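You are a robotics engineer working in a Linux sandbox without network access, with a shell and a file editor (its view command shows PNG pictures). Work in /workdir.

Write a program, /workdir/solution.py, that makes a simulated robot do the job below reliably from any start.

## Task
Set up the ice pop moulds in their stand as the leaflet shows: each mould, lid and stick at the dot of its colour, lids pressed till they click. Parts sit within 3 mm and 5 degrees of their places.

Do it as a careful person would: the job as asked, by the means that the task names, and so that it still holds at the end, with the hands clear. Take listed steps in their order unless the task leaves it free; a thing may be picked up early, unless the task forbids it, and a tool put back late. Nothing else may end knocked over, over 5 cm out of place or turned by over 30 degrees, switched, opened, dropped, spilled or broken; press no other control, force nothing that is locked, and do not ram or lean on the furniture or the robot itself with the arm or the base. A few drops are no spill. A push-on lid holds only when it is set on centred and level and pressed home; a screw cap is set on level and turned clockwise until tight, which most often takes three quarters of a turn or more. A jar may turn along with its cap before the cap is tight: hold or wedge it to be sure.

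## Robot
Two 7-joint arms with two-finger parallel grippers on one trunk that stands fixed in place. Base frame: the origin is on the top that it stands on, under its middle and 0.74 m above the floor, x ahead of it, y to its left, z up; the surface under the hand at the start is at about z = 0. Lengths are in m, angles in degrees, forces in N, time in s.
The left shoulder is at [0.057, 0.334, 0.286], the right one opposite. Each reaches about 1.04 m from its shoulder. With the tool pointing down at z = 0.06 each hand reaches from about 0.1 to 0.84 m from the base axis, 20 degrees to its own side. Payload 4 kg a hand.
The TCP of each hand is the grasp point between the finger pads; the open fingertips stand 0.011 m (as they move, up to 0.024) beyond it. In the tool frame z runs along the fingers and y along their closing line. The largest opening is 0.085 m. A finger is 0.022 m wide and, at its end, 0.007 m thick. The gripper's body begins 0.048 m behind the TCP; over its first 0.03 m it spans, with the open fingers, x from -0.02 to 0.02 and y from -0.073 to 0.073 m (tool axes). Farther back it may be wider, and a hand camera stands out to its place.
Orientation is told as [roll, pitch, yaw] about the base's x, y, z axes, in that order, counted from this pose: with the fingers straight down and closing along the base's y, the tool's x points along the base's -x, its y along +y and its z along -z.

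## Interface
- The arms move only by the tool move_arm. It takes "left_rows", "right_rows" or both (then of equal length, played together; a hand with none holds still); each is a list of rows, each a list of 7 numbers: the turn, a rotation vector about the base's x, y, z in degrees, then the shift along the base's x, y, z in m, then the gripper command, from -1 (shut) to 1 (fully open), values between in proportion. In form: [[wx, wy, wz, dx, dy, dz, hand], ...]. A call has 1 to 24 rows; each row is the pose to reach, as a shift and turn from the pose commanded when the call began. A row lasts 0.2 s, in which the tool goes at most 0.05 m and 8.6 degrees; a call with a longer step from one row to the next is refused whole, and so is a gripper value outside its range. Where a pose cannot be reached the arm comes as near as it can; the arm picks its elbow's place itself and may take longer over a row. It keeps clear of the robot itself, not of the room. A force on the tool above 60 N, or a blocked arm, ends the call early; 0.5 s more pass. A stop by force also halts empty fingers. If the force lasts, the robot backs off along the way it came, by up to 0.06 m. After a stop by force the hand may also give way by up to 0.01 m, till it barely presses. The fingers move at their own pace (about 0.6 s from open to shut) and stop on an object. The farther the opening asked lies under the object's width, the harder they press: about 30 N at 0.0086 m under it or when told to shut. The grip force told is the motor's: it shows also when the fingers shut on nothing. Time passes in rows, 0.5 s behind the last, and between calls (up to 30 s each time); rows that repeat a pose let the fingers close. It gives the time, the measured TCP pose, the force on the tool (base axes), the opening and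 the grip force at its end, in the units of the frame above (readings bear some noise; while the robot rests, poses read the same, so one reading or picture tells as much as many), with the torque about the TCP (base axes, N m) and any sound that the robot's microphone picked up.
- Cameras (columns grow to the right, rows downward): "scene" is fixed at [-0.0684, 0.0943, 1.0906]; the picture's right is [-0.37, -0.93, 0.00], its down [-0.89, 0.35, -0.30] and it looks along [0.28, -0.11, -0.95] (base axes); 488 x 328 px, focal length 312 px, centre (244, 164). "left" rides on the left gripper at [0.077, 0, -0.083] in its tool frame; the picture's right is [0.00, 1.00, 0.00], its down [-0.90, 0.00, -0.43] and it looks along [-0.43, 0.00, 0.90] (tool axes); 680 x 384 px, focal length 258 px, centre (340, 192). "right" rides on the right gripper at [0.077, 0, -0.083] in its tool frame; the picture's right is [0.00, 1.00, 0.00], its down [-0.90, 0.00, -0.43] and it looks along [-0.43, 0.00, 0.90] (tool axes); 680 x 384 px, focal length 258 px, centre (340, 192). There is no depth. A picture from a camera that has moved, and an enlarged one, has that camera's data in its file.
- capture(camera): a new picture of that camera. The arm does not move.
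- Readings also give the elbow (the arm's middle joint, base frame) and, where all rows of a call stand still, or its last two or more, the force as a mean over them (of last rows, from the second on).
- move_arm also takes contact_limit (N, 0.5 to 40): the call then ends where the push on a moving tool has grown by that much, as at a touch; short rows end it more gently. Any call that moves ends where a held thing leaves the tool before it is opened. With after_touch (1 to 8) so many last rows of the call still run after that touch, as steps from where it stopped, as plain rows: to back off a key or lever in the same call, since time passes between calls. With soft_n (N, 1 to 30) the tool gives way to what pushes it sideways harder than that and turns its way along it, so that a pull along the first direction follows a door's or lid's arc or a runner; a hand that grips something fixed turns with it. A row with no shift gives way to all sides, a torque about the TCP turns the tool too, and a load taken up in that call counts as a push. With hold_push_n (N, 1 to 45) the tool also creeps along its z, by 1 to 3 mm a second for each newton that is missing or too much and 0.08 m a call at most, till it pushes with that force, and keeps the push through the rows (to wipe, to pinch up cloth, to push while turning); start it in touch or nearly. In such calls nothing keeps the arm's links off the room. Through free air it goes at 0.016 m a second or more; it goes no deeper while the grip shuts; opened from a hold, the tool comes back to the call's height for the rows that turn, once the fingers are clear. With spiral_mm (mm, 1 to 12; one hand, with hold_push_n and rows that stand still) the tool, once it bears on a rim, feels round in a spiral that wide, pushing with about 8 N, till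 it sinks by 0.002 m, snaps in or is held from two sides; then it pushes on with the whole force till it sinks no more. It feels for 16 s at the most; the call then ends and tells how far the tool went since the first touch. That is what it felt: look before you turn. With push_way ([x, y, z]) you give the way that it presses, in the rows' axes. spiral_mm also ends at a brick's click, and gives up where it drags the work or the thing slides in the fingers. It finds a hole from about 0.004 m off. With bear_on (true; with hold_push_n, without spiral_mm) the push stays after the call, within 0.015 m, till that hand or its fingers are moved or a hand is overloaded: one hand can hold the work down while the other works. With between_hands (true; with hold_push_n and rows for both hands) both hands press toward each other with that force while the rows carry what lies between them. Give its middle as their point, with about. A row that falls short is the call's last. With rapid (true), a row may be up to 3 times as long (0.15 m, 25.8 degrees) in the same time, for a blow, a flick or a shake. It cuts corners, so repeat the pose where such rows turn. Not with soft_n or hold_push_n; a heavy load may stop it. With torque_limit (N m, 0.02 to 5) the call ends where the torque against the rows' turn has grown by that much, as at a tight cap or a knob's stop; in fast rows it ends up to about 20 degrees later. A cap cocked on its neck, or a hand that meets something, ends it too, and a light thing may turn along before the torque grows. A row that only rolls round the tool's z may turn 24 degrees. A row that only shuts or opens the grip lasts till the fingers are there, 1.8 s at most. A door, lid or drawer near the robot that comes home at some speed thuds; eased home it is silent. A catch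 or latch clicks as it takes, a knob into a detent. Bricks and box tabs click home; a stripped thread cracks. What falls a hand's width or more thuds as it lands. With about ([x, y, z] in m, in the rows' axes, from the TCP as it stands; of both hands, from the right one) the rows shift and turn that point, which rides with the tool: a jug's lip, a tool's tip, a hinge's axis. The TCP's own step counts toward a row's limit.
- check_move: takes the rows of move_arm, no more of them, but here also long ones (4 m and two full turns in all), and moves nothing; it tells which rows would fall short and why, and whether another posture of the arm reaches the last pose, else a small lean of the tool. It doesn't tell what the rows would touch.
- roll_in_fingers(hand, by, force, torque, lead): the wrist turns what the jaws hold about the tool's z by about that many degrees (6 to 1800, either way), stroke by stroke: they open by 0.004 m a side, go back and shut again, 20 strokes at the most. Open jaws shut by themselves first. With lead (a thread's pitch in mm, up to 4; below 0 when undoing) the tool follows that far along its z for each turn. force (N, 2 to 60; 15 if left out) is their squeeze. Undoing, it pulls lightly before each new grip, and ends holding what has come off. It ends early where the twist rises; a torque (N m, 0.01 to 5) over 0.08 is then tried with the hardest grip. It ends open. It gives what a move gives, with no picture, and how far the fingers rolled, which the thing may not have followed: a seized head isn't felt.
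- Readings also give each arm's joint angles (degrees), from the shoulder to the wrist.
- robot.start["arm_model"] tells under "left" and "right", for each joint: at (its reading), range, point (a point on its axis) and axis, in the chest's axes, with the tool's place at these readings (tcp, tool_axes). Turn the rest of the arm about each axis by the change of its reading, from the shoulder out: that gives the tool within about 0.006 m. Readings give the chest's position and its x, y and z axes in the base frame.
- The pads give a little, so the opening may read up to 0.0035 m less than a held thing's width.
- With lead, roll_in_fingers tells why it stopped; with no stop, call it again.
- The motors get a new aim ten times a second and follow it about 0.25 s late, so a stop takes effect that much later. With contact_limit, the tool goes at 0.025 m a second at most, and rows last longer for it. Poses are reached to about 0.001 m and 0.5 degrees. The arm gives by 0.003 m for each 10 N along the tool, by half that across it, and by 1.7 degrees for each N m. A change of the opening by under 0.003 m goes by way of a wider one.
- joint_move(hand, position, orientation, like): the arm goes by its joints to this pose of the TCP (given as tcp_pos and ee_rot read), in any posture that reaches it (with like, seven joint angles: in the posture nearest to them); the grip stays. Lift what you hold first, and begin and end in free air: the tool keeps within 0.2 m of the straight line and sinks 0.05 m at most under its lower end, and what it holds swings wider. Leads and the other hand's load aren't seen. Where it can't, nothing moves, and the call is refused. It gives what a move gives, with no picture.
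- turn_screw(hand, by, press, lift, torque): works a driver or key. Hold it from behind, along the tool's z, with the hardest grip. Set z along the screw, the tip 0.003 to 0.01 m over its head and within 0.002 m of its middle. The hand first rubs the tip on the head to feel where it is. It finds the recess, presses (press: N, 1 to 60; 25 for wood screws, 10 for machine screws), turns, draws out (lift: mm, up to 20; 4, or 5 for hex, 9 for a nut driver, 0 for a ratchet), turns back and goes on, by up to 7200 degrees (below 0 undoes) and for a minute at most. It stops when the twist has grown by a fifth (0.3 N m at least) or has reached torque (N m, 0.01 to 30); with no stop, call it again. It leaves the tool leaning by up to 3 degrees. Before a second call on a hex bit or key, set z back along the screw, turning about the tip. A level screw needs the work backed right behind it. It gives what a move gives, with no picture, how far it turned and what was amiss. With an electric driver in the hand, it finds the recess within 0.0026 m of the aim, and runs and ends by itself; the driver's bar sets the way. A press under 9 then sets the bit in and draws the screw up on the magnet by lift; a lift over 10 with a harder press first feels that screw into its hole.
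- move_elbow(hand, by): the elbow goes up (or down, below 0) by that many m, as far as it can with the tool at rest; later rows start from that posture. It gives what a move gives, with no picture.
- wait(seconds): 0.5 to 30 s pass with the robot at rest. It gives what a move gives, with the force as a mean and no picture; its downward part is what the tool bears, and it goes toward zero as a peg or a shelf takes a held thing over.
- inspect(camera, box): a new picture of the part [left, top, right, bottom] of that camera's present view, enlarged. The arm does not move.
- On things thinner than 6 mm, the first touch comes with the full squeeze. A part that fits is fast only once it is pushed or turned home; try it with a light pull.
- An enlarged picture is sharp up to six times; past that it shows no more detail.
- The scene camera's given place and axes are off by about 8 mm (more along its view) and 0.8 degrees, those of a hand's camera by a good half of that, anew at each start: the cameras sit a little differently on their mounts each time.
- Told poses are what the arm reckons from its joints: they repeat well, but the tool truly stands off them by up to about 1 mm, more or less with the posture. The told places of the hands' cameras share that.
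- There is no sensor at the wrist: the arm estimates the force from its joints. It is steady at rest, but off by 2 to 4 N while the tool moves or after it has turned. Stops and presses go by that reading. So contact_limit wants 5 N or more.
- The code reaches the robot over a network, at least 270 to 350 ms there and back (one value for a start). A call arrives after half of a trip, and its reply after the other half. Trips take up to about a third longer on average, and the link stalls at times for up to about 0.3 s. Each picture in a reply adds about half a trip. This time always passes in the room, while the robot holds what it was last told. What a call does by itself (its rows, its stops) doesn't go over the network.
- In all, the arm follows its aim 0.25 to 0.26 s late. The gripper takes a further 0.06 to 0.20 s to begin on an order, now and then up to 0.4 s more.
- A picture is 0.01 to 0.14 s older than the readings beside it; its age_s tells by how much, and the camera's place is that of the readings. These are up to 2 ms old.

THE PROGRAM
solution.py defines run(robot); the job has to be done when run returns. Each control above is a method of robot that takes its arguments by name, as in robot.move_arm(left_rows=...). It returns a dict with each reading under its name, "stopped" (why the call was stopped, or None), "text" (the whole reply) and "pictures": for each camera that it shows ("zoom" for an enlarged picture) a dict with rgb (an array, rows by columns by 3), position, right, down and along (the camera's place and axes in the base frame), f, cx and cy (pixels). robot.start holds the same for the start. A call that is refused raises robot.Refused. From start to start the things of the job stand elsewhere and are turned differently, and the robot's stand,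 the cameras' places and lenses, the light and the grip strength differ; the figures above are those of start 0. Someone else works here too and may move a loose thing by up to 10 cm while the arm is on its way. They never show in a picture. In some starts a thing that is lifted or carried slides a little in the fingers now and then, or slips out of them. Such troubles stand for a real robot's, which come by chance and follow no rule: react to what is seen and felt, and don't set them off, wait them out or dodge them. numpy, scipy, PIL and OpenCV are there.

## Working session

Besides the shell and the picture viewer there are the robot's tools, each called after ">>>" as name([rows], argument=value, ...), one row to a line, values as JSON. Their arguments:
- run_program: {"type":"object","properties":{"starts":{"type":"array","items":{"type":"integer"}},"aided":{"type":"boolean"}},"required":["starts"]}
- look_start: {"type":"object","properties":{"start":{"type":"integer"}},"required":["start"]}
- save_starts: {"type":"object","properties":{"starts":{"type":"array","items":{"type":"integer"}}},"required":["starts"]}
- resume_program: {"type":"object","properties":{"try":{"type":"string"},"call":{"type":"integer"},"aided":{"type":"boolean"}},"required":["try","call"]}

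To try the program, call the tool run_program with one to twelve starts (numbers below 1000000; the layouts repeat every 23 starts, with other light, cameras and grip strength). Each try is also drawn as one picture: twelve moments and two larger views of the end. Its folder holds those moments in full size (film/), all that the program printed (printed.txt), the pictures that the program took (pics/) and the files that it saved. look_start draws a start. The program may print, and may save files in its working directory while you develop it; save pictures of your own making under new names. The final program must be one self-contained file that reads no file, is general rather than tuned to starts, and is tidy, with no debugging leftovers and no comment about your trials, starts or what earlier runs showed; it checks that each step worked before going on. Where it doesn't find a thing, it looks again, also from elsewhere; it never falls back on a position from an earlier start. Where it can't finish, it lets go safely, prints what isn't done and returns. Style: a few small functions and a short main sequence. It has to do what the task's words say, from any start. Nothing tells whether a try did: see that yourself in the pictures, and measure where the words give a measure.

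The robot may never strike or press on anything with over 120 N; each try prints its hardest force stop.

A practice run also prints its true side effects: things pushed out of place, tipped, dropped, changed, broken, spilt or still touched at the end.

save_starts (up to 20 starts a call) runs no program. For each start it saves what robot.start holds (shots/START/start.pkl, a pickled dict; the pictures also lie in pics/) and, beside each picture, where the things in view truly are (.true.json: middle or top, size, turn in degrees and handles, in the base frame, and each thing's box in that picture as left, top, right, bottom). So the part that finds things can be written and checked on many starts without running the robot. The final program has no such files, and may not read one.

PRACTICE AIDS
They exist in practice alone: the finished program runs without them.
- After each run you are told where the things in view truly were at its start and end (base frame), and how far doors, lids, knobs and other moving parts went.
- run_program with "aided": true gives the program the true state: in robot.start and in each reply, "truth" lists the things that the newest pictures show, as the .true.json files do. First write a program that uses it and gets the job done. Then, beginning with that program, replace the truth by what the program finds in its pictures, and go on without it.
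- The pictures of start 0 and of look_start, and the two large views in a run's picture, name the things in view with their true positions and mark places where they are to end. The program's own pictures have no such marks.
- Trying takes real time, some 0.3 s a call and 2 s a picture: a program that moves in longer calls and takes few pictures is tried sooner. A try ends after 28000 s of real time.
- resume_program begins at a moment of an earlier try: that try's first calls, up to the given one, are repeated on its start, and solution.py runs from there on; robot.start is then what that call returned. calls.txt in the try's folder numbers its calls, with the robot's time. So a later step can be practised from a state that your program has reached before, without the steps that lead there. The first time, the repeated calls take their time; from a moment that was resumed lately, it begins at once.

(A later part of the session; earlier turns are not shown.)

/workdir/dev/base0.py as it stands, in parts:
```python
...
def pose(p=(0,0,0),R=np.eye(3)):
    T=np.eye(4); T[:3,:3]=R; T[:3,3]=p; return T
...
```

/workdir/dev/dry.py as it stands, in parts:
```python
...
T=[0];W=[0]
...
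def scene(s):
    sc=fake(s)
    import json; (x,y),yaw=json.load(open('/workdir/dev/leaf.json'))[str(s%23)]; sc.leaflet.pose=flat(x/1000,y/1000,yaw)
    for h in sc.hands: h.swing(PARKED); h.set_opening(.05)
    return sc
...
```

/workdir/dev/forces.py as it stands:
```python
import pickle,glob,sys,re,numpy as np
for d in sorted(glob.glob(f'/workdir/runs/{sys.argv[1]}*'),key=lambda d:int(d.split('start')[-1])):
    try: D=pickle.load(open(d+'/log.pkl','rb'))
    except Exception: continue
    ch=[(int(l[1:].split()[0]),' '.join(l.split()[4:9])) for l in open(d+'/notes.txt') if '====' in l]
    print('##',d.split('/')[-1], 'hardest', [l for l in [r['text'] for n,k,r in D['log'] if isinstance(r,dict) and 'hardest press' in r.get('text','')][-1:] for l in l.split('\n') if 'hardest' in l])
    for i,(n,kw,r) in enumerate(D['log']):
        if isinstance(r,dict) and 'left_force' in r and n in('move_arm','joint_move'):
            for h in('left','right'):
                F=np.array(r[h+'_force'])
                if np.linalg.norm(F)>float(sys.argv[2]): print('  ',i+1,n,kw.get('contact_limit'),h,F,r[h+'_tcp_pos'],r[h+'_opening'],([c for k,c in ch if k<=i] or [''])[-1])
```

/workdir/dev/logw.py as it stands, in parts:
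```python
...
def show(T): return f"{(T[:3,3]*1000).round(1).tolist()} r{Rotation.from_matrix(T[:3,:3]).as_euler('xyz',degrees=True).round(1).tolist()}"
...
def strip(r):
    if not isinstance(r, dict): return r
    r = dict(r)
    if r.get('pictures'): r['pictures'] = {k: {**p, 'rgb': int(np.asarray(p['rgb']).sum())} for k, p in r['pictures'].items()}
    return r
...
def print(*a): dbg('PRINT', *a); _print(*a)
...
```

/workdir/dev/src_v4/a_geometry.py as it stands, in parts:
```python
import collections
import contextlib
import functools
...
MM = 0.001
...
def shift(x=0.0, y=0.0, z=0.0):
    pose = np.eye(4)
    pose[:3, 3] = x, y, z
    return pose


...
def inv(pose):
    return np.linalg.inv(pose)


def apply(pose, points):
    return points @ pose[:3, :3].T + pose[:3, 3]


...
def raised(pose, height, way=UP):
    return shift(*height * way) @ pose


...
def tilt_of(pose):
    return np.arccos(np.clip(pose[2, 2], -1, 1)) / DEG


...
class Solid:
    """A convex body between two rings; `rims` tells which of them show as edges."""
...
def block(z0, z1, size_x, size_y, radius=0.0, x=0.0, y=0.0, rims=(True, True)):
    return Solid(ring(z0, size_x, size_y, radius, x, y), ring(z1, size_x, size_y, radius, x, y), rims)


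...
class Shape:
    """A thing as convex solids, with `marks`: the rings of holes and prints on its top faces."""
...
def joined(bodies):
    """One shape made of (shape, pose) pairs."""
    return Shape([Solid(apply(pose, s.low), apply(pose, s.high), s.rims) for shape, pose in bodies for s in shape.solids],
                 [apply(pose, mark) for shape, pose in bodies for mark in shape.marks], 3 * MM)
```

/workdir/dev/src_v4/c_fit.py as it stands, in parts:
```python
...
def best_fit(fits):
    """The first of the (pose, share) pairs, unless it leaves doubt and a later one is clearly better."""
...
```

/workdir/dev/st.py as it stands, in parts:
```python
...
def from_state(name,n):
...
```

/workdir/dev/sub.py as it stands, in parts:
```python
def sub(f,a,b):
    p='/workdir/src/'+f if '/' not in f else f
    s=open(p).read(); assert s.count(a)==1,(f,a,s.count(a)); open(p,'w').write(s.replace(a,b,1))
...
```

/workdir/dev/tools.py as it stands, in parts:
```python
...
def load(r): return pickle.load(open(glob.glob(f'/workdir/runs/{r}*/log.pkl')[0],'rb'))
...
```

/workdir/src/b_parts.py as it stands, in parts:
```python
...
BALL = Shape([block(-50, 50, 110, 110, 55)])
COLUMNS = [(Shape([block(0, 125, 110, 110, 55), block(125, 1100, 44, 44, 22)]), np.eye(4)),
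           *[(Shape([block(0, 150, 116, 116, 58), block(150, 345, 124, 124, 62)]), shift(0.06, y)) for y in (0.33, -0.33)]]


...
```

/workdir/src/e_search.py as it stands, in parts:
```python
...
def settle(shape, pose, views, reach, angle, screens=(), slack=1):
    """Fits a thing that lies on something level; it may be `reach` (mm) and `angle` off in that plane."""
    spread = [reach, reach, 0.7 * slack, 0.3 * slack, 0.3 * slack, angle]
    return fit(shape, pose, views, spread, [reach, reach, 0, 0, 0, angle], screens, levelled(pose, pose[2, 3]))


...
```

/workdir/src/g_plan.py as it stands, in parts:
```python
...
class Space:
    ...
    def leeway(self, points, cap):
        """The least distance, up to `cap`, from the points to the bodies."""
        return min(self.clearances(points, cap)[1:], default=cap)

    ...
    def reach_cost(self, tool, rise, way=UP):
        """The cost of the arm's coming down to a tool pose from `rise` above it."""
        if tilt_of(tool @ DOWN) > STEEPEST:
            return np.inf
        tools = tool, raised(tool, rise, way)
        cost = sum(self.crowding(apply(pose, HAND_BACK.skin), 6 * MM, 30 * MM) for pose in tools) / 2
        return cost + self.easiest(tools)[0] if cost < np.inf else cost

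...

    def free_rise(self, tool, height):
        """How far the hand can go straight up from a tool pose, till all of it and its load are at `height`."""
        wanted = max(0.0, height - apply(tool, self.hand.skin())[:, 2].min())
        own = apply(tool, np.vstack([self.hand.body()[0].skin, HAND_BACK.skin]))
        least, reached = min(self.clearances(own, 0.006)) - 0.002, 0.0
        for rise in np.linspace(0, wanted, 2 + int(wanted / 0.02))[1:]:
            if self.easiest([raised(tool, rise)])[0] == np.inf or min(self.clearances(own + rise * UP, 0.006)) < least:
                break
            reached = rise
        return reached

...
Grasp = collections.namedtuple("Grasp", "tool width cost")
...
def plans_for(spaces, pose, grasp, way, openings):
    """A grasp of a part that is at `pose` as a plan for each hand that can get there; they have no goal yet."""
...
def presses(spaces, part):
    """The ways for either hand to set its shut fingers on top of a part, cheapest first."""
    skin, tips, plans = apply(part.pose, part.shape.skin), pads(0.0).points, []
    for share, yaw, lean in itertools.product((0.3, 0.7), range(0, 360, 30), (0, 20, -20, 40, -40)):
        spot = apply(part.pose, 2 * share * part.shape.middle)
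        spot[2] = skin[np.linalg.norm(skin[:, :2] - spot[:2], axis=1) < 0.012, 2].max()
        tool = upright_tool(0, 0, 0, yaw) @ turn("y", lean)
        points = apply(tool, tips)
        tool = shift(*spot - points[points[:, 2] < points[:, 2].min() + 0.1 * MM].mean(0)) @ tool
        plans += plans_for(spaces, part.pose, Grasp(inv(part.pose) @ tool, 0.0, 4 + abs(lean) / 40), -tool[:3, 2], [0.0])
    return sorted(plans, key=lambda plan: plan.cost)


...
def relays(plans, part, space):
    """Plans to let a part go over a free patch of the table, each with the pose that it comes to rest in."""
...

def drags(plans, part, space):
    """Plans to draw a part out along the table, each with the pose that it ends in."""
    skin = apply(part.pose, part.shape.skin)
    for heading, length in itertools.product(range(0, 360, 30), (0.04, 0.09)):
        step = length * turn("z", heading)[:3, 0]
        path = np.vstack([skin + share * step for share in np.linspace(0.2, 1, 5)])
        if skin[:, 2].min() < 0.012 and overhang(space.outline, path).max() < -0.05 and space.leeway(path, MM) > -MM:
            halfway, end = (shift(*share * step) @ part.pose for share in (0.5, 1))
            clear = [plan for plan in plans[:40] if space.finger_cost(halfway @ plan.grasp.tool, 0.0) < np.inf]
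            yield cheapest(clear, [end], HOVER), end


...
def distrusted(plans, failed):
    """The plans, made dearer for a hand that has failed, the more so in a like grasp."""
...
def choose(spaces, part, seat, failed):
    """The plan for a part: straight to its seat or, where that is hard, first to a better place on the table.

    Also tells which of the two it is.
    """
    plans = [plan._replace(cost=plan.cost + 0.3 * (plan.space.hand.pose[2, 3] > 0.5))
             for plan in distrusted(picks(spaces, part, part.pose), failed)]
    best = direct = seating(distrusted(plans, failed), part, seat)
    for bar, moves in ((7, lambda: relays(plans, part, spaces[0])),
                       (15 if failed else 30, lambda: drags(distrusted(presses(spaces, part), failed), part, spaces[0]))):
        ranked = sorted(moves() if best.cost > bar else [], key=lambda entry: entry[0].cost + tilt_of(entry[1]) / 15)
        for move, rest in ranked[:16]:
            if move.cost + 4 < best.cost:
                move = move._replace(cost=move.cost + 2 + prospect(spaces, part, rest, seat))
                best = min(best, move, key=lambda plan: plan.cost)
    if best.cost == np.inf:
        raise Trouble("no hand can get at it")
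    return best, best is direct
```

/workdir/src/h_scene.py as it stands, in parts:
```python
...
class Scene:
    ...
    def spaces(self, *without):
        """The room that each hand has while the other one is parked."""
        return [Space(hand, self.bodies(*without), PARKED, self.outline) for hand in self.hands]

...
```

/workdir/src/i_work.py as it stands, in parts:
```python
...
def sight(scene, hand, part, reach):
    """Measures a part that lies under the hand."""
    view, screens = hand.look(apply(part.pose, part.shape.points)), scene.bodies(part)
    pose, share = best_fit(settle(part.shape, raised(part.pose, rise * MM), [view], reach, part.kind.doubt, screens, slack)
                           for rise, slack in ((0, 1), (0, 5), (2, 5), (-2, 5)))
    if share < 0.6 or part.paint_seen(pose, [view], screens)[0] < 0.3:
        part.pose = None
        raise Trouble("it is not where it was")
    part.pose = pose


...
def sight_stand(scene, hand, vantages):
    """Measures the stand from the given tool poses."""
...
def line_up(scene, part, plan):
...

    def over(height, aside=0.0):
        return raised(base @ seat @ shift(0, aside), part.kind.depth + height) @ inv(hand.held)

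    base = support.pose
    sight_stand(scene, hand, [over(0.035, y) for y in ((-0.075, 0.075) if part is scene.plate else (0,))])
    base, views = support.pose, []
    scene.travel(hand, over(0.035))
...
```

```bash
cd /workdir/dev; for b in 013 016 017 022; do python3 forces.py $b 12.5 | grep -v "hardest" -B1 | grep -v "^--" | cut -c1-140 | head -24; done
```

```text
## 013_start2 hardest []
   5 joint_move None left [-6.5 -7.1  8.9] [0.3453, 0.4064, 0.7225] 0.0503 
   6 joint_move None left [-6.6 -8.   8.9] [0.3455, 0.4065, 0.7222] 0.0503 
   16 move_arm None left [-5.8 -8.4  8.4] [0.3466, 0.4066, 0.7224] 0.0503 
   17 move_arm None left [-7.1 -8.5  9.7] [0.347, 0.4065, 0.7223] 0.0503 
   19 move_arm None left [-6.5 -7.5  9.2] [0.347, 0.4065, 0.7222] 0.0503 
   21 move_arm None left [-6.  -8.3  9.3] [0.347, 0.4066, 0.7222] 0.0503 
   23 move_arm None left [-6.8 -8.4  8.9] [0.347, 0.4065, 0.7223] 0.0503 
   26 move_arm None left [-7.8 -9.   9.5] [0.347, 0.4065, 0.7223] 0.0503 plate right w58 o72 lean0
   27 move_arm None left [-6.4 -8.2  9.7] [0.3471, 0.4063, 0.7223] 0.0503 plate right w58 o72 lean0
   28 move_arm None left [-6.7 -8.2  9.8] [0.347, 0.4065, 0.7223] 0.0503 plate right w58 o72 lean0
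   30 move_arm 8.0 left [-6.8 -8.   9.6] [0.347, 0.4064, 0.7223] 0.0503 plate right w58 o72 lean0
   32 move_arm None left [-6.8 -8.2  9.6] [0.347, 0.4065, 0.7223] 0.0503 plate right w58 o72 lean0
   33 move_arm None left [-6.6 -8.1  9.7] [0.3471, 0.4064, 0.7223] 0.0503 plate right w58 o72 lean0
   34 move_arm None left [-7.1 -7.8  9.7] [0.3471, 0.4064, 0.7222] 0.0503 plate right w58 o72 lean0
   35 move_arm None left [-6.3 -8.2  9.8] [0.347, 0.4064, 0.7222] 0.0503 plate right w58 o72 lean0
   36 move_arm None left [-5.9 -7.6  9.6] [0.347, 0.4065, 0.7223] 0.0503 plate right w58 o72 lean0
   38 move_arm None left [-6.2 -7.5  9.1] [0.347, 0.4065, 0.7222] 0.0503 plate right w58 o72 lean0
   39 move_arm None left [-6.3 -7.4  8.4] [0.3471, 0.4065, 0.7223] 0.0503 plate right w58 o72 lean0
   40 move_arm None left [-6.6 -7.7  8.5] [0.3471, 0.4065, 0.7222] 0.0503 plate right w58 o72 lean0
   42 move_arm None left [-6.3 -7.4  8.6] [0.347, 0.4065, 0.7223] 0.0503 plate right w58 o72 lean0
   43 move_arm None left [-6.7 -7.8  8.2] [0.3471, 0.4065, 0.7222] 0.0503 plate right w58 o72 lean0
   44 move_arm None left [-6.3 -8.1  7.8] [0.347, 0.4065, 0.7223] 0.0503 plate right w58 o72 lean0
   46 move_arm 8.0 left [-5.9 -7.7  8.6] [0.347, 0.4065, 0.7223] 0.0503 plate right w58 o72 lean0
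## 016_start2 hardest []
   5 joint_move None left [-6.8 -7.2  9.1] [0.3453, 0.4061, 0.7227] 0.0503 
   6 joint_move None left [-6.7 -7.8  8.8] [0.3454, 0.4062, 0.7224] 0.0503 
   7 joint_move None left [-7.9 -9.   6.3] [0.3961, 0.3744, 0.5431] 0.0503 
   20 joint_move None left [-6.8 -9.6  5.7] [0.4852, 0.1829, 0.5778] 0.0503 
   21 joint_move None left [-5.6 -8.7  8.6] [0.3449, 0.4068, 0.7222] 0.0503 
   22 joint_move None left [-5.7 -8.3  8. ] [0.345, 0.4067, 0.7222] 0.0503 
   23 joint_move None left [-5.8 -8.3  8.5] [0.345, 0.4067, 0.7222] 0.0503 
   25 joint_move None left [-6.4 -8.3  9.3] [0.345, 0.4067, 0.7222] 0.0503 
   26 joint_move None left [-7.8 -8.6  9.9] [0.345, 0.4067, 0.7222] 0.0503 
   28 joint_move None left [-7.8 -8.6  9. ] [0.345, 0.4067, 0.7222] 0.0503 
   29 joint_move None left [-7.3 -8.5  9.5] [0.345, 0.4067, 0.7222] 0.0503 
   31 joint_move None left [-7.2 -8.1  9.5] [0.345, 0.4067, 0.7222] 0.0503 
   32 joint_move None left [-7.  -8.5  9.3] [0.345, 0.4067, 0.7222] 0.0503 
   35 move_arm None left [-5.  -7.4  9.3] [0.345, 0.4067, 0.7222] 0.0503 plate right w58 o72 lean0
   36 joint_move None left [-5.7 -8.   9.7] [0.3449, 0.4066, 0.7222] 0.0503 plate right w58 o72 lean0
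   37 joint_move None left [-5.9 -7.8  9.8] [0.3449, 0.4066, 0.7222] 0.0503 plate right w58 o72 lean0
   38 move_arm None left [-6.4 -6.9  9.3] [0.3449, 0.4067, 0.7222] 0.0503 plate right w58 o72 lean0
   40 move_arm 8.0 left [-7.1 -7.1 10.4] [0.345, 0.4067, 0.7222] 0.0503 plate right w58 o72 lean0
   42 move_arm None left [-6.4 -7.3  9.9] [0.345, 0.4067, 0.7222] 0.0503 plate right w58 o72 lean0
   43 move_arm None left [-5.8 -7.1 10.3] [0.345, 0.4067, 0.7222] 0.0503 plate right w58 o72 lean0
   44 move_arm None left [-6.3 -7.5 10. ] [0.345, 0.4066, 0.7222] 0.0503 plate right w58 o72 lean0
   45 joint_move None left [-7.1 -7.7 10.2] [0.345, 0.4067, 0.7222] 0.0503 plate right w58 o72 lean0
   46 joint_move None left [-7.1 -8.  10.7] [0.345, 0.4067, 0.7222] 0.0503 plate right w58 o72 lean0
## 017_start19 hardest []
   52 joint_move None left [  7.9 -20.1  -0.4] [0.1492, 0.148, 0.1519] 0.058 plate left w58 o72 lean12
   53 move_arm None left [  9.9 -25.5   0.9] [0.1479, 0.1492, 0.1436] 0.0585 plate left w58 o72 lean12
   55 move_arm None left [  8.5 -26.4   1.8] [0.1475, 0.1505, 0.1536] 0.0585 plate left w58 o72 lean12
   67 move_arm None left [ 10.5 -16.3   2.3] [0.1469, 0.1536, 0.1469] 0.0592 plate left w58 o72 lean12
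   111 joint_move None right [ 10.3 -13.7   0. ] [0.1516, 0.1544, 0.1456] 0.058 plate right w58 o72 lean0
   112 move_arm None right [ 13.6 -23.5  -0.2] [0.1479, 0.1557, 0.1398] 0.0588 plate right w58 o72 lean0
   114 move_arm None right [ 13.1 -23.   -2.4] [0.147, 0.1559, 0.1509] 0.0592 plate right w58 o72 lean0
## 022_start203 hardest []
   48 joint_move None left [ 10.2 -21.3   1.2] [0.1463, 0.1468, 0.1514] 0.0584 plate left w58 o72 lean12
   49 move_arm None left [ 11.2 -23.4  -0.6] [0.1459, 0.1486, 0.1432] 0.0589 plate left w58 o72 lean12
   51 move_arm None left [ 10.8 -23.8   0.6] [0.1462, 0.1496, 0.1544] 0.0589 plate left w58 o72 lean12
   62 joint_move None left [  7.9 -15.3  -0.6] [0.1462, 0.1509, 0.1512] 0.0584 plate left w58 o72 lean12
   63 move_arm None left [ 10.9 -23.4   1. ] [0.1443, 0.1536, 0.1466] 0.0592 plate left w58 o72 lean12
   108 joint_move None right [ 10.2 -15.2  -0.5] [0.1488, 0.1521, 0.1439] 0.0579 plate right w58 o72 lean0
   109 move_arm None right [ 13.2 -26.1  -1.7] [0.1453, 0.1537, 0.1389] 0.0592 plate right w58 o72 lean0
   111 move_arm None right [ 12.  -26.   -4.4] [0.1443, 0.1541, 0.151] 0.0592 plate right w58 o72 lean0
## 022_start211 hardest []
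   90 move_arm None left [-2.1 -0.6 24.1] [0.3119, -0.0772, 0.0348] 0.0136 plate left w58 o72 lean24
   91 move_arm 8.0 left [-1.2 -1.6 20.7] [0.3111, -0.0776, 0.0345] 0.0 plate left w58 o72 lean24
```

```bash
cd /workdir/dev; python3 - <<'E'
from sub import *
sub('g_plan.py','''    def free_rise(self''','''    def side_steps(self, tool, frame):
        """Tool poses to either side of `tool` along the y of `frame`, as far as there is room for hand and load."""
        skin, tools = self.hand.skin(), []
        for sign in (-1, 1):
            steps = [shift(*frame[:3, :2] @ [x, sign * y]) @ tool for y in (0.075, 0.055) for x in (0, 0.06, -0.06)]
            tools += [step for step in steps
                      if self.leeway(apply(step, skin), 0.02) > 0.015 and self.reach_cost(step, 0.01) < np.inf][:1]
        return tools or [tool]

    def free_rise(self''')
sub('i_work.py','''    def over(height, aside=0.0):
        return raised(base @ seat @ shift(0, aside), part.kind.depth + height) @ inv(hand.held)

    base = support.pose
    sight_stand(scene, hand, [over(0.035, y) for y in ((-0.075, 0.075) if part is scene.plate else (0,))])
''','''    def over(height):
        return raised(base @ seat, part.kind.depth + height) @ inv(hand.held)

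    base = support.pose
    sight_stand(scene, hand, plan.space.side_steps(over(0.035), base) if part is scene.plate else [over(0.035)])
''')
E
cat > o4.py <<'E'
from dry import *
for s in range(23):
    sc=scene(s); p=sc.plate
    r,direct=choose(sc.spaces(p),p,sc.stand.pose@p.home,[]); h=r.space.hand
    h.held=inv(r.grasp.tool); h.load=p; h.opening=.058
    tool=raised(r.goal,p.kind.depth+.035)@r.grasp.tool
    ts=r.space.side_steps(tool,sc.stand.pose)
    print(s,h.name,[(sc.stand.pose[:3,:2].T@(t[:3,3]-tool[:3,3])*1000).round().tolist() for t in ts],[round(r.space.reach_cost(t,.01),1) for t in ts])
E
python3 o4.py;  for b in 013 016 017 022; do python3 forces.py $b 12.5 | grep -vE ", 0\.[3-7][0-9]*\] 0" | grep -v "hardest" -B1 | grep -v "^--" | cut -c1-140 | head -24; done
```

```text
0 right [[-0.0, -75.0], [0.0, 75.0]] [np.float64(0.0), np.float64(0.1)]
1 right [[-0.0, -75.0], [0.0, 75.0]] [np.float64(0.3), np.float64(0.1)]
2 right [[0.0, -75.0], [0.0, 75.0]] [np.float64(0.3), np.float64(0.1)]
3 right [[60.0, -55.0], [0.0, 75.0]] [np.float64(0.9), np.float64(0.0)]
4 right [[-0.0, -75.0], [0.0, 75.0]] [np.float64(0.5), np.float64(0.1)]
5 left [[0.0, -75.0], [0.0, 55.0]] [np.float64(0.0), np.float64(0.9)]
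6 right [[0.0, -75.0], [-0.0, 75.0]] [np.float64(0.1), np.float64(0.1)]
7 right [[-60.0, -75.0], [0.0, 75.0]] [np.float64(0.2), np.float64(0.2)]
8 right [[-0.0, -75.0], [-0.0, 75.0]] [np.float64(0.5), np.float64(0.1)]
9 right [[-0.0, -75.0], [0.0, 75.0]] [np.float64(0.2), np.float64(0.1)]
10 right [[0.0, -75.0], [-0.0, 55.0]] [np.float64(0.0), np.float64(0.9)]
11 right [[-0.0, -75.0], [0.0, 75.0]] [np.float64(0.1), np.float64(0.1)]
12 right [[-0.0, -75.0], [-0.0, 75.0]] [np.float64(0.1), np.float64(0.8)]
13 left [[-0.0, -75.0], [0.0, 75.0]] [np.float64(0.4), np.float64(0.1)]
14 right [[0.0, -75.0], [-0.0, 75.0]] [np.float64(0.2), np.float64(0.1)]
15 right [[-0.0, -75.0], [0.0, 75.0]] [np.float64(0.0), np.float64(0.0)]
16 right [[-0.0, -75.0], [0.0, 75.0]] [np.float64(0.1), np.float64(0.2)]
17 right [[0.0, -75.0], [-0.0, 75.0]] [np.float64(0.2), np.float64(0.1)]
18 right [[0.0, -75.0], [-0.0, 75.0]] [np.float64(0.5), np.float64(0.1)]
19 left [[60.0, -75.0], [0.0, 75.0]] [np.float64(0.5), np.float64(0.0)]
20 left [[-0.0, -75.0], [-0.0, 75.0]] [np.float64(0.4), np.float64(0.1)]
21 right [[0.0, -75.0], [-0.0, 75.0]] [np.float64(0.3), np.float64(0.1)]
22 left [[-0.0, -75.0], [0.0, 75.0]] [np.float64(0.5), np.float64(0.1)]
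## 017_start19 hardest []
   52 joint_move None left [  7.9 -20.1  -0.4] [0.1492, 0.148, 0.1519] 0.058 plate left w58 o72 lean12
   53 move_arm None left [  9.9 -25.5   0.9] [0.1479, 0.1492, 0.1436] 0.0585 plate left w58 o72 lean12
   55 move_arm None left [  8.5 -26.4   1.8] [0.1475, 0.1505, 0.1536] 0.0585 plate left w58 o72 lean12
   67 move_arm None left [ 10.5 -16.3   2.3] [0.1469, 0.1536, 0.1469] 0.0592 plate left w58 o72 lean12
   111 joint_move None right [ 10.3 -13.7   0. ] [0.1516, 0.1544, 0.1456] 0.058 plate right w58 o72 lean0
   112 move_arm None right [ 13.6 -23.5  -0.2] [0.1479, 0.1557, 0.1398] 0.0588 plate right w58 o72 lean0
   114 move_arm None right [ 13.1 -23.   -2.4] [0.147, 0.1559, 0.1509] 0.0592 plate right w58 o72 lean0
## 022_start203 hardest []
   48 joint_move None left [ 10.2 -21.3   1.2] [0.1463, 0.1468, 0.1514] 0.0584 plate left w58 o72 lean12
   49 move_arm None left [ 11.2 -23.4  -0.6] [0.1459, 0.1486, 0.1432] 0.0589 plate left w58 o72 lean12
   51 move_arm None left [ 10.8 -23.8   0.6] [0.1462, 0.1496, 0.1544] 0.0589 plate left w58 o72 lean12
   62 joint_move None left [  7.9 -15.3  -0.6] [0.1462, 0.1509, 0.1512] 0.0584 plate left w58 o72 lean12
   63 move_arm None left [ 10.9 -23.4   1. ] [0.1443, 0.1536, 0.1466] 0.0592 plate left w58 o72 lean12
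   108 joint_move None right [ 10.2 -15.2  -0.5] [0.1488, 0.1521, 0.1439] 0.0579 plate right w58 o72 lean0
   109 move_arm None right [ 13.2 -26.1  -1.7] [0.1453, 0.1537, 0.1389] 0.0592 plate right w58 o72 lean0
   111 move_arm None right [ 12.  -26.   -4.4] [0.1443, 0.1541, 0.151] 0.0592 plate right w58 o72 lean0
## 022_start211 hardest []
   90 move_arm None left [-2.1 -0.6 24.1] [0.3119, -0.0772, 0.0348] 0.0136 plate left w58 o72 lean24
   91 move_arm 8.0 left [-1.2 -1.6 20.7] [0.3111, -0.0776, 0.0345] 0.0 plate left w58 o72 lean24
```

```bash
cd /workdir; cat dev/build.sh; dev/build.sh; python3 -m pyflakes solution.py 2>&1 | head; awk 'length>120{print FILENAME": "FNR": "length}' src/*.py; python3 - <<'E'
import ast,re,collections
s=open('solution.py').read(); t=ast.parse(s)
names=set()
for n in ast.walk(t):
    if isinstance(n,(ast.FunctionDef,ast.ClassDef)): names.add(n.name)
for n in t.body:
    if isinstance(n,ast.Assign):
        for x in ast.walk(n.targets[0]):
            if isinstance(x,ast.Name): names.add(x.id)
    if isinstance(n,(ast.Import,ast.ImportFrom)):
        for a in n.names: names.add(a.asname or a.name)
for n in sorted(names):
    if len(re.findall(r'\b'+re.escape(n)+r'\b',s))<2: print('unused',n)
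L=[(n.end_lineno-n.lineno+1,n.name) for n in ast.walk(t) if isinstance(n,ast.FunctionDef)]
print(len(L),sorted(L)[-10:])
E
```

```text
#!/bin/bash
cd /workdir; cat src/[a-y]_*.py "$@" > solution.py; python3 -m py_compile solution.py && date
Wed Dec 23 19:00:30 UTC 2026
python3.13: No module named pyflakes
src/a_geometry.py: 183: 122
src/b_parts.py: 45: 123
src/g_plan.py: 236: 121
src/g_plan.py: 321: 122
src/i_work.py: 12: 123
unused run
159 [(18, 'choose'), (21, 'backward'), (22, 'likely_poses'), (24, 'first_survey'), (26, 'calibrate'), (26, 'enclosed_poses'), (27, 'route'), (28, 'line_up'), (30, 'install'), (35, 'fit')]
```

```bash
cd /workdir/dev; python3 - <<'E'
from sub import *
sub('a_geometry.py','import collections\n','''"""Sets up the ice pop moulds: the plate on the stand's pegs, then the moulds, the lids and the sticks.

Things are found by their colours in the hand cameras' pictures and measured by fitting their shapes to the edges
seen. Each part is measured again in the fingers, lined up over its place, lowered by touch and looked at.
"""
import collections
''')
sub('a_geometry.py','''    return Shape([Solid(apply(pose, s.low), apply(pose, s.high), s.rims) for shape, pose in bodies for s in shape.solids],
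                 [apply(pose, mark) for shape, pose in bodies for mark in shape.marks], 3 * MM)''','''    solids = [Solid(apply(pose, s.low), apply(pose, s.high), s.rims) for shape, pose in bodies for s in shape.solids]
    return Shape(solids, [apply(pose, mark) for shape, pose in bodies for mark in shape.marks], 3 * MM)''')
sub('b_parts.py','''COLUMNS = [(Shape([block(0, 125, 110, 110, 55), block(125, 1100, 44, 44, 22)]), np.eye(4)),
           *[(Shape([block(0, 150, 116, 116, 58), block(150, 345, 124, 124, 62)]), shift(0.06, y)) for y in (0.33, -0.33)]]
''','''MAST = Shape([block(0, 125, 110, 110, 55), block(125, 1100, 44, 44, 22)])
ARM_BASE = Shape([block(0, 150, 116, 116, 58), block(150, 345, 124, 124, 62)])
COLUMNS = [(MAST, np.eye(4)), (ARM_BASE, shift(0.06, 0.33)), (ARM_BASE, shift(0.06, -0.33))]
''')
sub('g_plan.py','''        plans += plans_for(spaces, part.pose, Grasp(inv(part.pose) @ tool, 0.0, 4 + abs(lean) / 40), -tool[:3, 2], [0.0])
''','''        touch = Grasp(inv(part.pose) @ tool, 0.0, 4 + abs(lean) / 40)
        plans += plans_for(spaces, part.pose, touch, -tool[:3, 2], [0.0])
''')
sub('g_plan.py','''    for bar, moves in ((7, lambda: relays(plans, part, spaces[0])),
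                       (15 if failed else 30, lambda: drags(distrusted(presses(spaces, part), failed), part, spaces[0]))):
        ranked = sorted(moves() if best.cost > bar else [], key=lambda entry: entry[0].cost + tilt_of(entry[1]) / 15)
''','''    for bar, moves in ((7, relays(plans, part, spaces[0])), (15 if failed else 30, drags(spaces, part, failed))):
        ranked = sorted(moves if best.cost > bar else [], key=lambda entry: entry[0].cost + tilt_of(entry[1]) / 15)
''')
sub('g_plan.py','''def drags(plans, part, space):
    """Plans to draw a part out along the table, each with the pose that it ends in."""
    skin = apply(part.pose, part.shape.skin)
''','''def drags(spaces, part, failed):
    """Plans to draw a part out along the table, each with the pose that it ends in."""
    space, plans, skin = spaces[0], distrusted(presses(spaces, part), failed), apply(part.pose, part.shape.skin)
''')
sub('i_work.py','''    pose, share = best_fit(settle(part.shape, raised(part.pose, rise * MM), [view], reach, part.kind.doubt, screens, slack)
                           for rise, slack in ((0, 1), (0, 5), (2, 5), (-2, 5)))
''','''    starts = [(raised(part.pose, rise * MM), slack) for rise, slack in ((0, 1), (0, 5), (2, 5), (-2, 5))]
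    pose, share = best_fit(settle(part.shape, start, [view], reach, part.kind.doubt, screens, slack)
                           for start, slack in starts)
''')
E
cd ..; awk 'length>120{print FILENAME": "FNR": "length}' src/*.py; cd dev; cat > o5.py <<'E'
from st import *
import time
for name,n in (('022_start211',119),('022_start205',None),('021_start27',1178)):
    d=sorted(glob.glob(f'/workdir/runs/*{name}'))[-1]
    for l in open(d+'/notes.txt'):
        if 'RELAY' in l:
            n=int(l[1:].split()[0]); pn=l.split('==== ')[1].split(' left')[0].split(' right')[0]
            sc=from_state(name,n); p=sc.by[pn]; t=time.time()
            r,direct=choose(sc.spaces(p),p,sc.stand.pose@p.home,[]); print(name,n,pn,r.space.hand.name,r.grasp.width,round(r.cost,1),direct,show(r.goal),round(time.time()-t,1)); print('   was',l.split('====')[1][:200].strip())
E
python3 o5.py; cd ..; dev/build.sh dev/logw.py
```

```text
022_start211 119 plate right 0.0 7.2 False [337.18 -90.67  -0.3 ] rot [  0.06   0.09 -91.96] 1.6
   was plate right w0 o0 lean0 cost7.7 at [302.5, -70.7, -0.3] r[0.1, 0.1, -92.0] RELAY [337.2, -90.7, -0.3] r[0.1, 0.1, -92.0]
022_start211 276 yellow mould left 0.029 17.9 False [396.82 276.29  20.09] rot [ -85.21    0.09 -177.3 ] 4.4
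   was yellow mould left w29 o43 lean90 cost18.1 at [342.9, 53.6, 18.5] r[-85.2, 0.1, -73.3] RELAY [396.8, 276.3, 20.1] r[-85.2, 0.1, -177.3]
022_start211 307 yellow mould left 0.029 5.9 False [ 235.8  -486.26    1.  ] rot [  0.    0.  156.2] 1.7
   was yellow mould right w29 o43 lean50 cost5.8 at [396.2, 277.3, 18.3] r[-85.3, 0.4, -176.9] RELAY [403.6, 377.5, 1.0] r[0.0, 0.0, 31.3]
022_start205 371 red stick left 0.014 10.4 False [627.14 322.97   1.96] rot [ 27.64 -86.15 -25.74] 5.7
   was red stick left w14 o28 lean110 cost10.4 at [449.2, -163.0, 0.7] r[27.6, -86.2, -19.2] RELAY [627.1, 323.0, 2.0] r[27.6, -86.2, -25.7]
021_start27 688 red lid left 0.014 1.5 True [216.58  26.7   88.59] rot [ -0.34   0.22 -87.36] 0.2
   was red lid right w24 o38 lean12 cost8.0 at [283.6, -303.1, 0.5] r[0.1, -0.1, 153.7] RELAY [284.1, 252.9, 12.5] r[-38.0, 0.0, -128.3]
021_start27 915 orange lid right 0.014 1.5 True [235.01   2.46  89.  ] rot [ 0.   0.  88.2] 0.1
   was orange lid right w14 o28 lean12 cost9.1 at [385.0, -522.0, 0.2] r[-0.0, 0.0, 4.3] RELAY [404.9, 113.4, 12.5] r[-38.0, 0.0, -1.8]
021_start27 1178 red stick right 0.014 14.0 False [399.5   14.66   4.13] rot [-81.24 -57.51  13.76] 8.0
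   was red stick left w14 o20 lean70 cost13.3 at [321.1, 33.2, 3.1] r[-81.2, -57.5, 18.9] RELAY [723.9, 41.8, 4.1] r[-81.2, -57.5, 33.4]
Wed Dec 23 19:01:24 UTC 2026
```

```bash
cd /workdir && ls && cat dev/build.sh && wc -l src/*.py solution.py && tail -30 solution.py
```

```text
__pycache__
dev
pics
runs
shots
solution.py
src
start0
#!/bin/bash
cd /workdir; cat src/[a-y]_*.py "$@" > solution.py; python3 -m py_compile solution.py && date
   189 src/a_geometry.py
    75 src/b_parts.py
   224 src/c_fit.py
    60 src/d_kin.py
   205 src/e_search.py
   130 src/f_hand.py
   329 src/g_plan.py
   233 src/h_scene.py
   257 src/i_work.py
  1799 solution.py
  3501 total
    except Exception: dbg(traceback.format_exc()); _print(traceback.format_exc()[-600:])
    finally:
        if 'REPLAY' not in globals():
            pickle.dump(dict(start=strip(robot.start), log=LOG, fits=FITS, states=STATES), open('log.pkl', 'wb')); open('notes.txt', 'w').write('\n'.join(NOTES) + '\n')
        _print(f"t {CLOCK[0]:.0f} real {time.time()-t0:.0f} cpu {time.process_time()-c0:.0f} calls {len(LOG)}")
TRUTH = {}
_call = Spy.__getattr__
def _getattr(s, name):
    call = _call(s, name)
    def c(**kw):
        r = call(**kw)
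        if name in ('capture', 'inspect'):
            for t in r.get('truth') or []: TRUTH[t['name']] = t
        LOG[-1][2].pop('truth', None)
        return r
    return c
Spy.__getattr__ = _getattr
def _tr(name):
    t = TRUTH.get({'plate': 'slotted plate'}.get(name, name))
    return None if t is None else f"{(np.array(t['centre'])*1000).round().tolist()} tilt {t.get('tilt')} yaw {t.get('yaw')}"
trace('examine', lambda r, s, t, g: f"   TRUE {_tr(t.name)} got {None if r is None else (apply(r, t.shape.middle)*1000).round().tolist()}", Scene)
STATES = {}
def snapshot(sc):
    return dict(things={t.name: (None if t.pose is None else t.pose.tolist(), getattr(t, 'seated', None), t.home.tolist() if hasattr(t, 'home') else None) for t in sc.things},
                hands=[(h.correction.tolist(), np.array(h.balance, float).tolist(), h.grip) for h in sc.hands], outline=sc.outline.tolist(), slots=[int(s) for s in sc.slots])
_spaces = Scene.spaces
def _sp(self, *w):
    if self.slots is not None and not any(h.load for h in self.hands): STATES[len(LOG)] = snapshot(self)
    return _spaces(self, *w)
Scene.spaces = _sp
```

```bash
cd /workdir && dev/build.sh dev/logw.py && cat src/a_geometry.py src/b_parts.py
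```

```text
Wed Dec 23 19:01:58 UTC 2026
"""Sets up the ice pop moulds: the plate on the stand's pegs, then the moulds, the lids and the sticks.

Things are found by their colours in the hand cameras' pictures and measured by fitting their shapes to the edges
seen. Each part is measured again in the fingers, lined up over its place, lowered by touch and looked at.
"""
import collections
import contextlib
import functools
import itertools

import cv2
import numpy as np
from scipy.ndimage import gaussian_filter, gaussian_filter1d, maximum_filter1d
from scipy.optimize import linear_sum_assignment
from scipy.spatial import ConvexHull
from scipy.spatial.transform import Rotation

MM = 0.001
DEG = np.pi / 180
UP = np.array([0.0, 0.0, 1.0])
DOWN = np.diag([-1.0, 1.0, -1.0, 1.0])


# ---------------------------------------------------------------- poses

def shift(x=0.0, y=0.0, z=0.0):
    pose = np.eye(4)
    pose[:3, 3] = x, y, z
    return pose


def turn(axis, degrees):
    pose = np.eye(4)
    pose[:3, :3] = Rotation.from_euler(axis, degrees, degrees=True).as_matrix()
    return pose


def nudge(step):
    """The pose of a shift (m) followed by a rotation vector (rad)."""
    pose = shift(*step[:3])
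    pose[:3, :3] = cv2.Rodrigues(np.array(step[3:], float))[0]
    return pose


def step_of(pose):
    return np.r_[pose[:3, 3], Rotation.from_matrix(pose[:3, :3]).as_rotvec()]


def inv(pose):
    return np.linalg.inv(pose)


def apply(pose, points):
    return points @ pose[:3, :3].T + pose[:3, 3]


def unit(vectors):
    return vectors / (np.linalg.norm(vectors, axis=-1, keepdims=True) + 1e-12)


def raised(pose, height, way=UP):
    return shift(*height * way) @ pose


def yaw_of(pose):
    return np.arctan2(pose[1, 0], pose[0, 0]) / DEG


def levelled(pose, height):
    return shift(*pose[:2, 3], height) @ turn("z", yaw_of(pose))


def tilt_of(pose):
    return np.arccos(np.clip(pose[2, 2], -1, 1)) / DEG


def gap(a, b):
    """Distance (m) and angle (degrees) between two poses."""
    step = step_of(inv(a) @ b)
    return np.linalg.norm(step[:3]), np.linalg.norm(step[3:]) / DEG


# ---------------------------------------------------------------- shapes

def ring(z, size_x, size_y, radius=0.0, x=0.0, y=0.0):
    """Corners of a level rounded rectangle that is given in mm."""
    count = 1 if radius == 0 else 3 if 2 * radius < min(size_x, size_y) else 6
    points = []
    for quarter, (sx, sy) in enumerate([(1, 1), (-1, 1), (-1, -1), (1, -1)]):
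        share = np.linspace(0, 1, count) if count == 3 else (np.arange(count) + 0.5) / count
        for angle in (quarter + share) * np.pi / 2:
            points.append([x + sx * (size_x / 2 - radius) + radius * np.cos(angle),
                           y + sy * (size_y / 2 - radius) + radius * np.sin(angle), z])
    return np.array(points) * MM


class Solid:
    """A convex body between two rings; `rims` tells which of them show as edges."""

    def __init__(self, low, high, rims=(True, True)):
        self.low, self.high, self.rims = low, high, rims
        self.points = np.vstack([low, high])
        self.planes = np.unique(ConvexHull(self.points).equations.round(7), axis=0)
        normals = unit(np.cross(np.roll(low, -1, axis=0) - low, high - low))
        self.sides = normals * np.sign(((low - self.points.mean(0)) * normals).sum(1))[:, None]

    def outline(self, eye):
        """The side edges that form the outline as seen from `eye`."""
        facing = ((eye - self.low) * self.sides).sum(1) > 0
        edges = facing != np.roll(facing, 1)
        return self.low[edges], self.high[edges]

    def hides(self, eye, points, margin):
        near = self.planes[:, :3] @ eye + self.planes[:, 3] - margin
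        far = points @ self.planes[:, :3].T + self.planes[:, 3] - margin
        crossing = near / np.where(near == far, 1e-12, near - far)
        enter = np.where(near > 0, np.where(far < 0, crossing, 2.0), 0.0).max(1)
        leave = np.where((near <= 0) & (far > 0), crossing, 1.0).min(1)
        return enter < leave


def block(z0, z1, size_x, size_y, radius=0.0, x=0.0, y=0.0, rims=(True, True)):
    return Solid(ring(z0, size_x, size_y, radius, x, y), ring(z1, size_x, size_y, radius, x, y), rims)


def along(starts, ends, spacing):
    """Evenly spread points on line segments, with the segments' directions."""
    counts = np.maximum(1, np.round(np.linalg.norm(ends - starts, axis=1) / spacing)).astype(int)
    which = np.repeat(np.arange(len(counts)), counts)
    share = np.concatenate([(np.arange(n) + 0.5) / n for n in counts] + [[]])
    return starts[which] + share[:, None] * (ends - starts)[which], unit(ends - starts)[which]


class Shape:
    """A thing as convex solids, with `marks`: the rings of holes and prints on its top faces."""

    def __init__(self, solids, marks=(), spacing=1.2 * MM):
        self.solids, self.marks, self.spacing = solids, list(marks), spacing
        self.points = np.vstack([s.points for s in solids])
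        self.middle = (self.points.min(0) + self.points.max(0)) / 2
        self.half = np.ptp(self.points, axis=0) / 2
        self.radius = np.linalg.norm(self.half)
        rings = [r for s in solids for r, shows in zip((s.low, s.high), s.rims) if shows] + self.marks
        self.rims = along(np.vstack(rings), np.vstack([np.roll(r, -1, axis=0) for r in rings]), spacing)

    def hides(self, eye, points, margin):
        return np.any([s.hides(eye, points, margin) for s in self.solids], axis=0)

    def distance(self, points):
        """How far the points lie outside the shape, at the least; below zero inside it."""
        return np.min([(points @ s.planes[:, :3].T + s.planes[:, 3]).max(-1) for s in self.solids], axis=0)

    def lowest(self, pose):
        return apply(pose, self.points)[:, 2].min()

    def edges(self, eye):
        """Points on the edges that are visible from `eye`, and the edges' directions."""
        sides = [along(*s.outline(eye), 1.5 * self.spacing) for s in self.solids]
        points, directions = (np.vstack(column) for column in zip(self.rims, *sides))
        free = ~self.hides(eye, points + unit(eye - points) * 0.4 * MM, -0.02 * MM)
        return points[free], directions[free]

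    def skin(self):
        """Points all over the surface; the thinner a solid, the closer they lie."""
        points = []
        for s in self.solids:
            spacing = np.clip(0.45 * np.ptp(s.points, axis=0).min(), 6 * MM, 18 * MM)
            for share in np.linspace(0, 1, int(np.linalg.norm(s.high - s.low, axis=1).max() / spacing) + 2):
                level = s.low + share * (s.high - s.low)
                points += [level, along(level, np.roll(level, -1, axis=0), spacing)[0], level.mean(0)]
        return np.vstack(points)

    def core(self):
        """Points spread through the inside."""
        volumes, random = np.array([ConvexHull(s.points).volume for s in self.solids]), np.random.default_rng(0)
        points = []
        for s in random.choice(self.solids, 150, p=volumes / volumes.sum()):
            level = s.low + random.uniform(0.1, 0.9) * (s.high - s.low)
            rim = random.dirichlet([1, 1]) @ np.roll(level, random.integers(len(level)), axis=0)[:2]
            points.append(level.mean(0) + 0.85 * np.sqrt(random.uniform()) * (rim - level.mean(0)))
        return np.array(points)


def joined(bodies):
    """One shape made of (shape, pose) pairs."""
    solids = [Solid(apply(pose, s.low), apply(pose, s.high), s.rims) for shape, pose in bodies for s in shape.solids]
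    return Shape(solids, [apply(pose, mark) for shape, pose in bodies for mark in shape.marks], 3 * MM)


# ---------------------------------------------------------------- the things of the job (mm)

COLOURS = ("red", "orange", "yellow", "green", "blue", "purple")
SLOT_X = [46.0 * (i - 2.5) for i in range(6)]
POST_X, POST_Y = (-150.0, 150.0), 4.0


def post(x):
    return [block(8, 74, 16, 16, 8, x, POST_Y, rims=(False, True)),
            block(74, 83.5, 9.2, 9.2, 4.6, x, POST_Y, rims=(False, False)),
            Solid(ring(83.5, 9.2, 9.2, 4.6, x, POST_Y), ring(86, 6, 6, 3, x, POST_Y), (False, True))]


STAND = Shape([block(0, 6.5, 332, 92, rims=(False, True)), *post(POST_X[0]), *post(POST_X[1])],
              [ring(8.2, 16.3, 16.3, 8.15, x, -35) for x in SLOT_X], 3 * MM)
PLATE = Shape([block(0, 9, 324, 58, rims=(False, True))],
              [ring(9, 25.6, 45.6, x=x) for x in SLOT_X] + [ring(9, 10.2, 10.2, 5.1, x) for x in POST_X], 3 * MM)
MOULD = Shape([Solid(ring(0, 19.5, 38.3, 3), ring(72, 24.1, 43.6, 3), (True, False)), block(72, 84, 29, 50, 3.6)],
              [ring(84, 19.4, 39.4, 1.8)])
LID = Shape([block(0, 6, 18.5, 37.5, 2, rims=(True, False)), block(6, 10, 29, 50, 3),
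             block(10, 22, 14, 24, 2.8, rims=(False, True))], [ring(22, 7, 14.4, 0.8)], 0.9 * MM)
STICK = Shape([Solid(ring(0, 1, 5.7), ring(4, 2.1, 9.7), (True, False)),
               block(4, 74, 2.1, 9.7, rims=(False, False)), block(74, 77, 10, 20, 2),
               block(77, 105.5, 6.4, 14, 2, rims=(False, False)),
               Solid(ring(105.5, 6.4, 14, 2), ring(110, 5, 9.8, 1.5), (False, True))], (), 0.9 * MM)
BLOCK = Shape([block(0, 38.5, 217, 40.4, rims=(False, True))], (), 3 * MM)
LEAFLET = Shape([Solid(ring(0, 421, 1), ring(264, 421, 1, y=149))], (), 8 * MM)
EASEL = Shape([Solid(ring(0, 421, 196, y=97.5), ring(264, 421, 1, y=149))], (), 8 * MM)

DOT = Shape([block(8, 8.4, 17, 17, 8.5, y=-35 - POST_Y)])
DOTS = np.array([[x, -35, 8.2] for x in SLOT_X]) * MM
STICK_BEDS = [shift(x * MM, 0, 5 * MM) for x in np.linspace(-91.5, 91.5, 6)]


# ---------------------------------------------------------------- the robot's own bodies (mm)

MOUNT = shift(0.0769, 0, -0.0833) @ turn("y", -25.5) @ turn("z", 90)
FULL_OPENING = 0.085
HAND_BACK = Shape([block(-165, -90, 78, 78, 39), block(-116, -75, 66, 28, x=66), block(-120, -75, 30, 44, x=-45),
                   block(-166, -129, 52, 92, x=55)])
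BALL = Shape([block(-50, 50, 110, 110, 55)])
MAST = Shape([block(0, 125, 110, 110, 55), block(125, 1100, 44, 44, 22)])
ARM_BASE = Shape([block(0, 150, 116, 116, 58), block(150, 345, 124, 124, 62)])
COLUMNS = [(MAST, np.eye(4)), (ARM_BASE, shift(0.06, 0.33)), (ARM_BASE, shift(0.06, -0.33))]


def tip_reach(opening):
    """How far the fingertips stand beyond the TCP; they swing on an arc."""
    return 0.0244 + np.sqrt(0.05715 ** 2 - (opening / 2 - 0.0065) ** 2) - 0.05715


def pads(opening, layers=((0, 1.55), (1.55, 6.6))):
    """The two finger pads, each a rubber layer on a plate with rounded tips."""
    solids, middle = [], tip_reach(opening) / MM - 18.75
    for side, layer in itertools.product((-1, 1), layers):
        faces = [np.vstack([ring(side * (opening / MM / 2 + depth), 22, 37.5, radius, y=middle)[half]
                            for radius, half in ((4.4, slice(0, 6)), (0.1, slice(6, 12)))])[:, [0, 2, 1]]
                 for depth in layer]
        solids.append(Solid(*faces, (layer[0] == 0, True)))
    return Shape(solids)


@functools.lru_cache(None)
def fingers(opening_mm):
    """The fingers with their linkage, and the palm."""
    half, tip = opening_mm / 2, tip_reach(opening_mm * MM) / MM
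    solids = [block(-90, -62, 40, 90), *pads(opening_mm * MM, [(0, 6.6)]).solids]
    for side in (-1, 1):
        solids += [block(tip - 37.5, tip - 6.5, 16, 6.4, y=side * (half + 9.8)),
                   block(tip - 57, tip - 35.5, 28, 32, y=side * (half + 16)),
                   Solid(ring(-66, 39, 60, y=side * 41), ring(tip - 46, 39, 32, y=side * (half + 17))),
                   block(-90, -66, 39, 40, y=side * 51)]
    return Shape(solids, (), 5 * MM)
```

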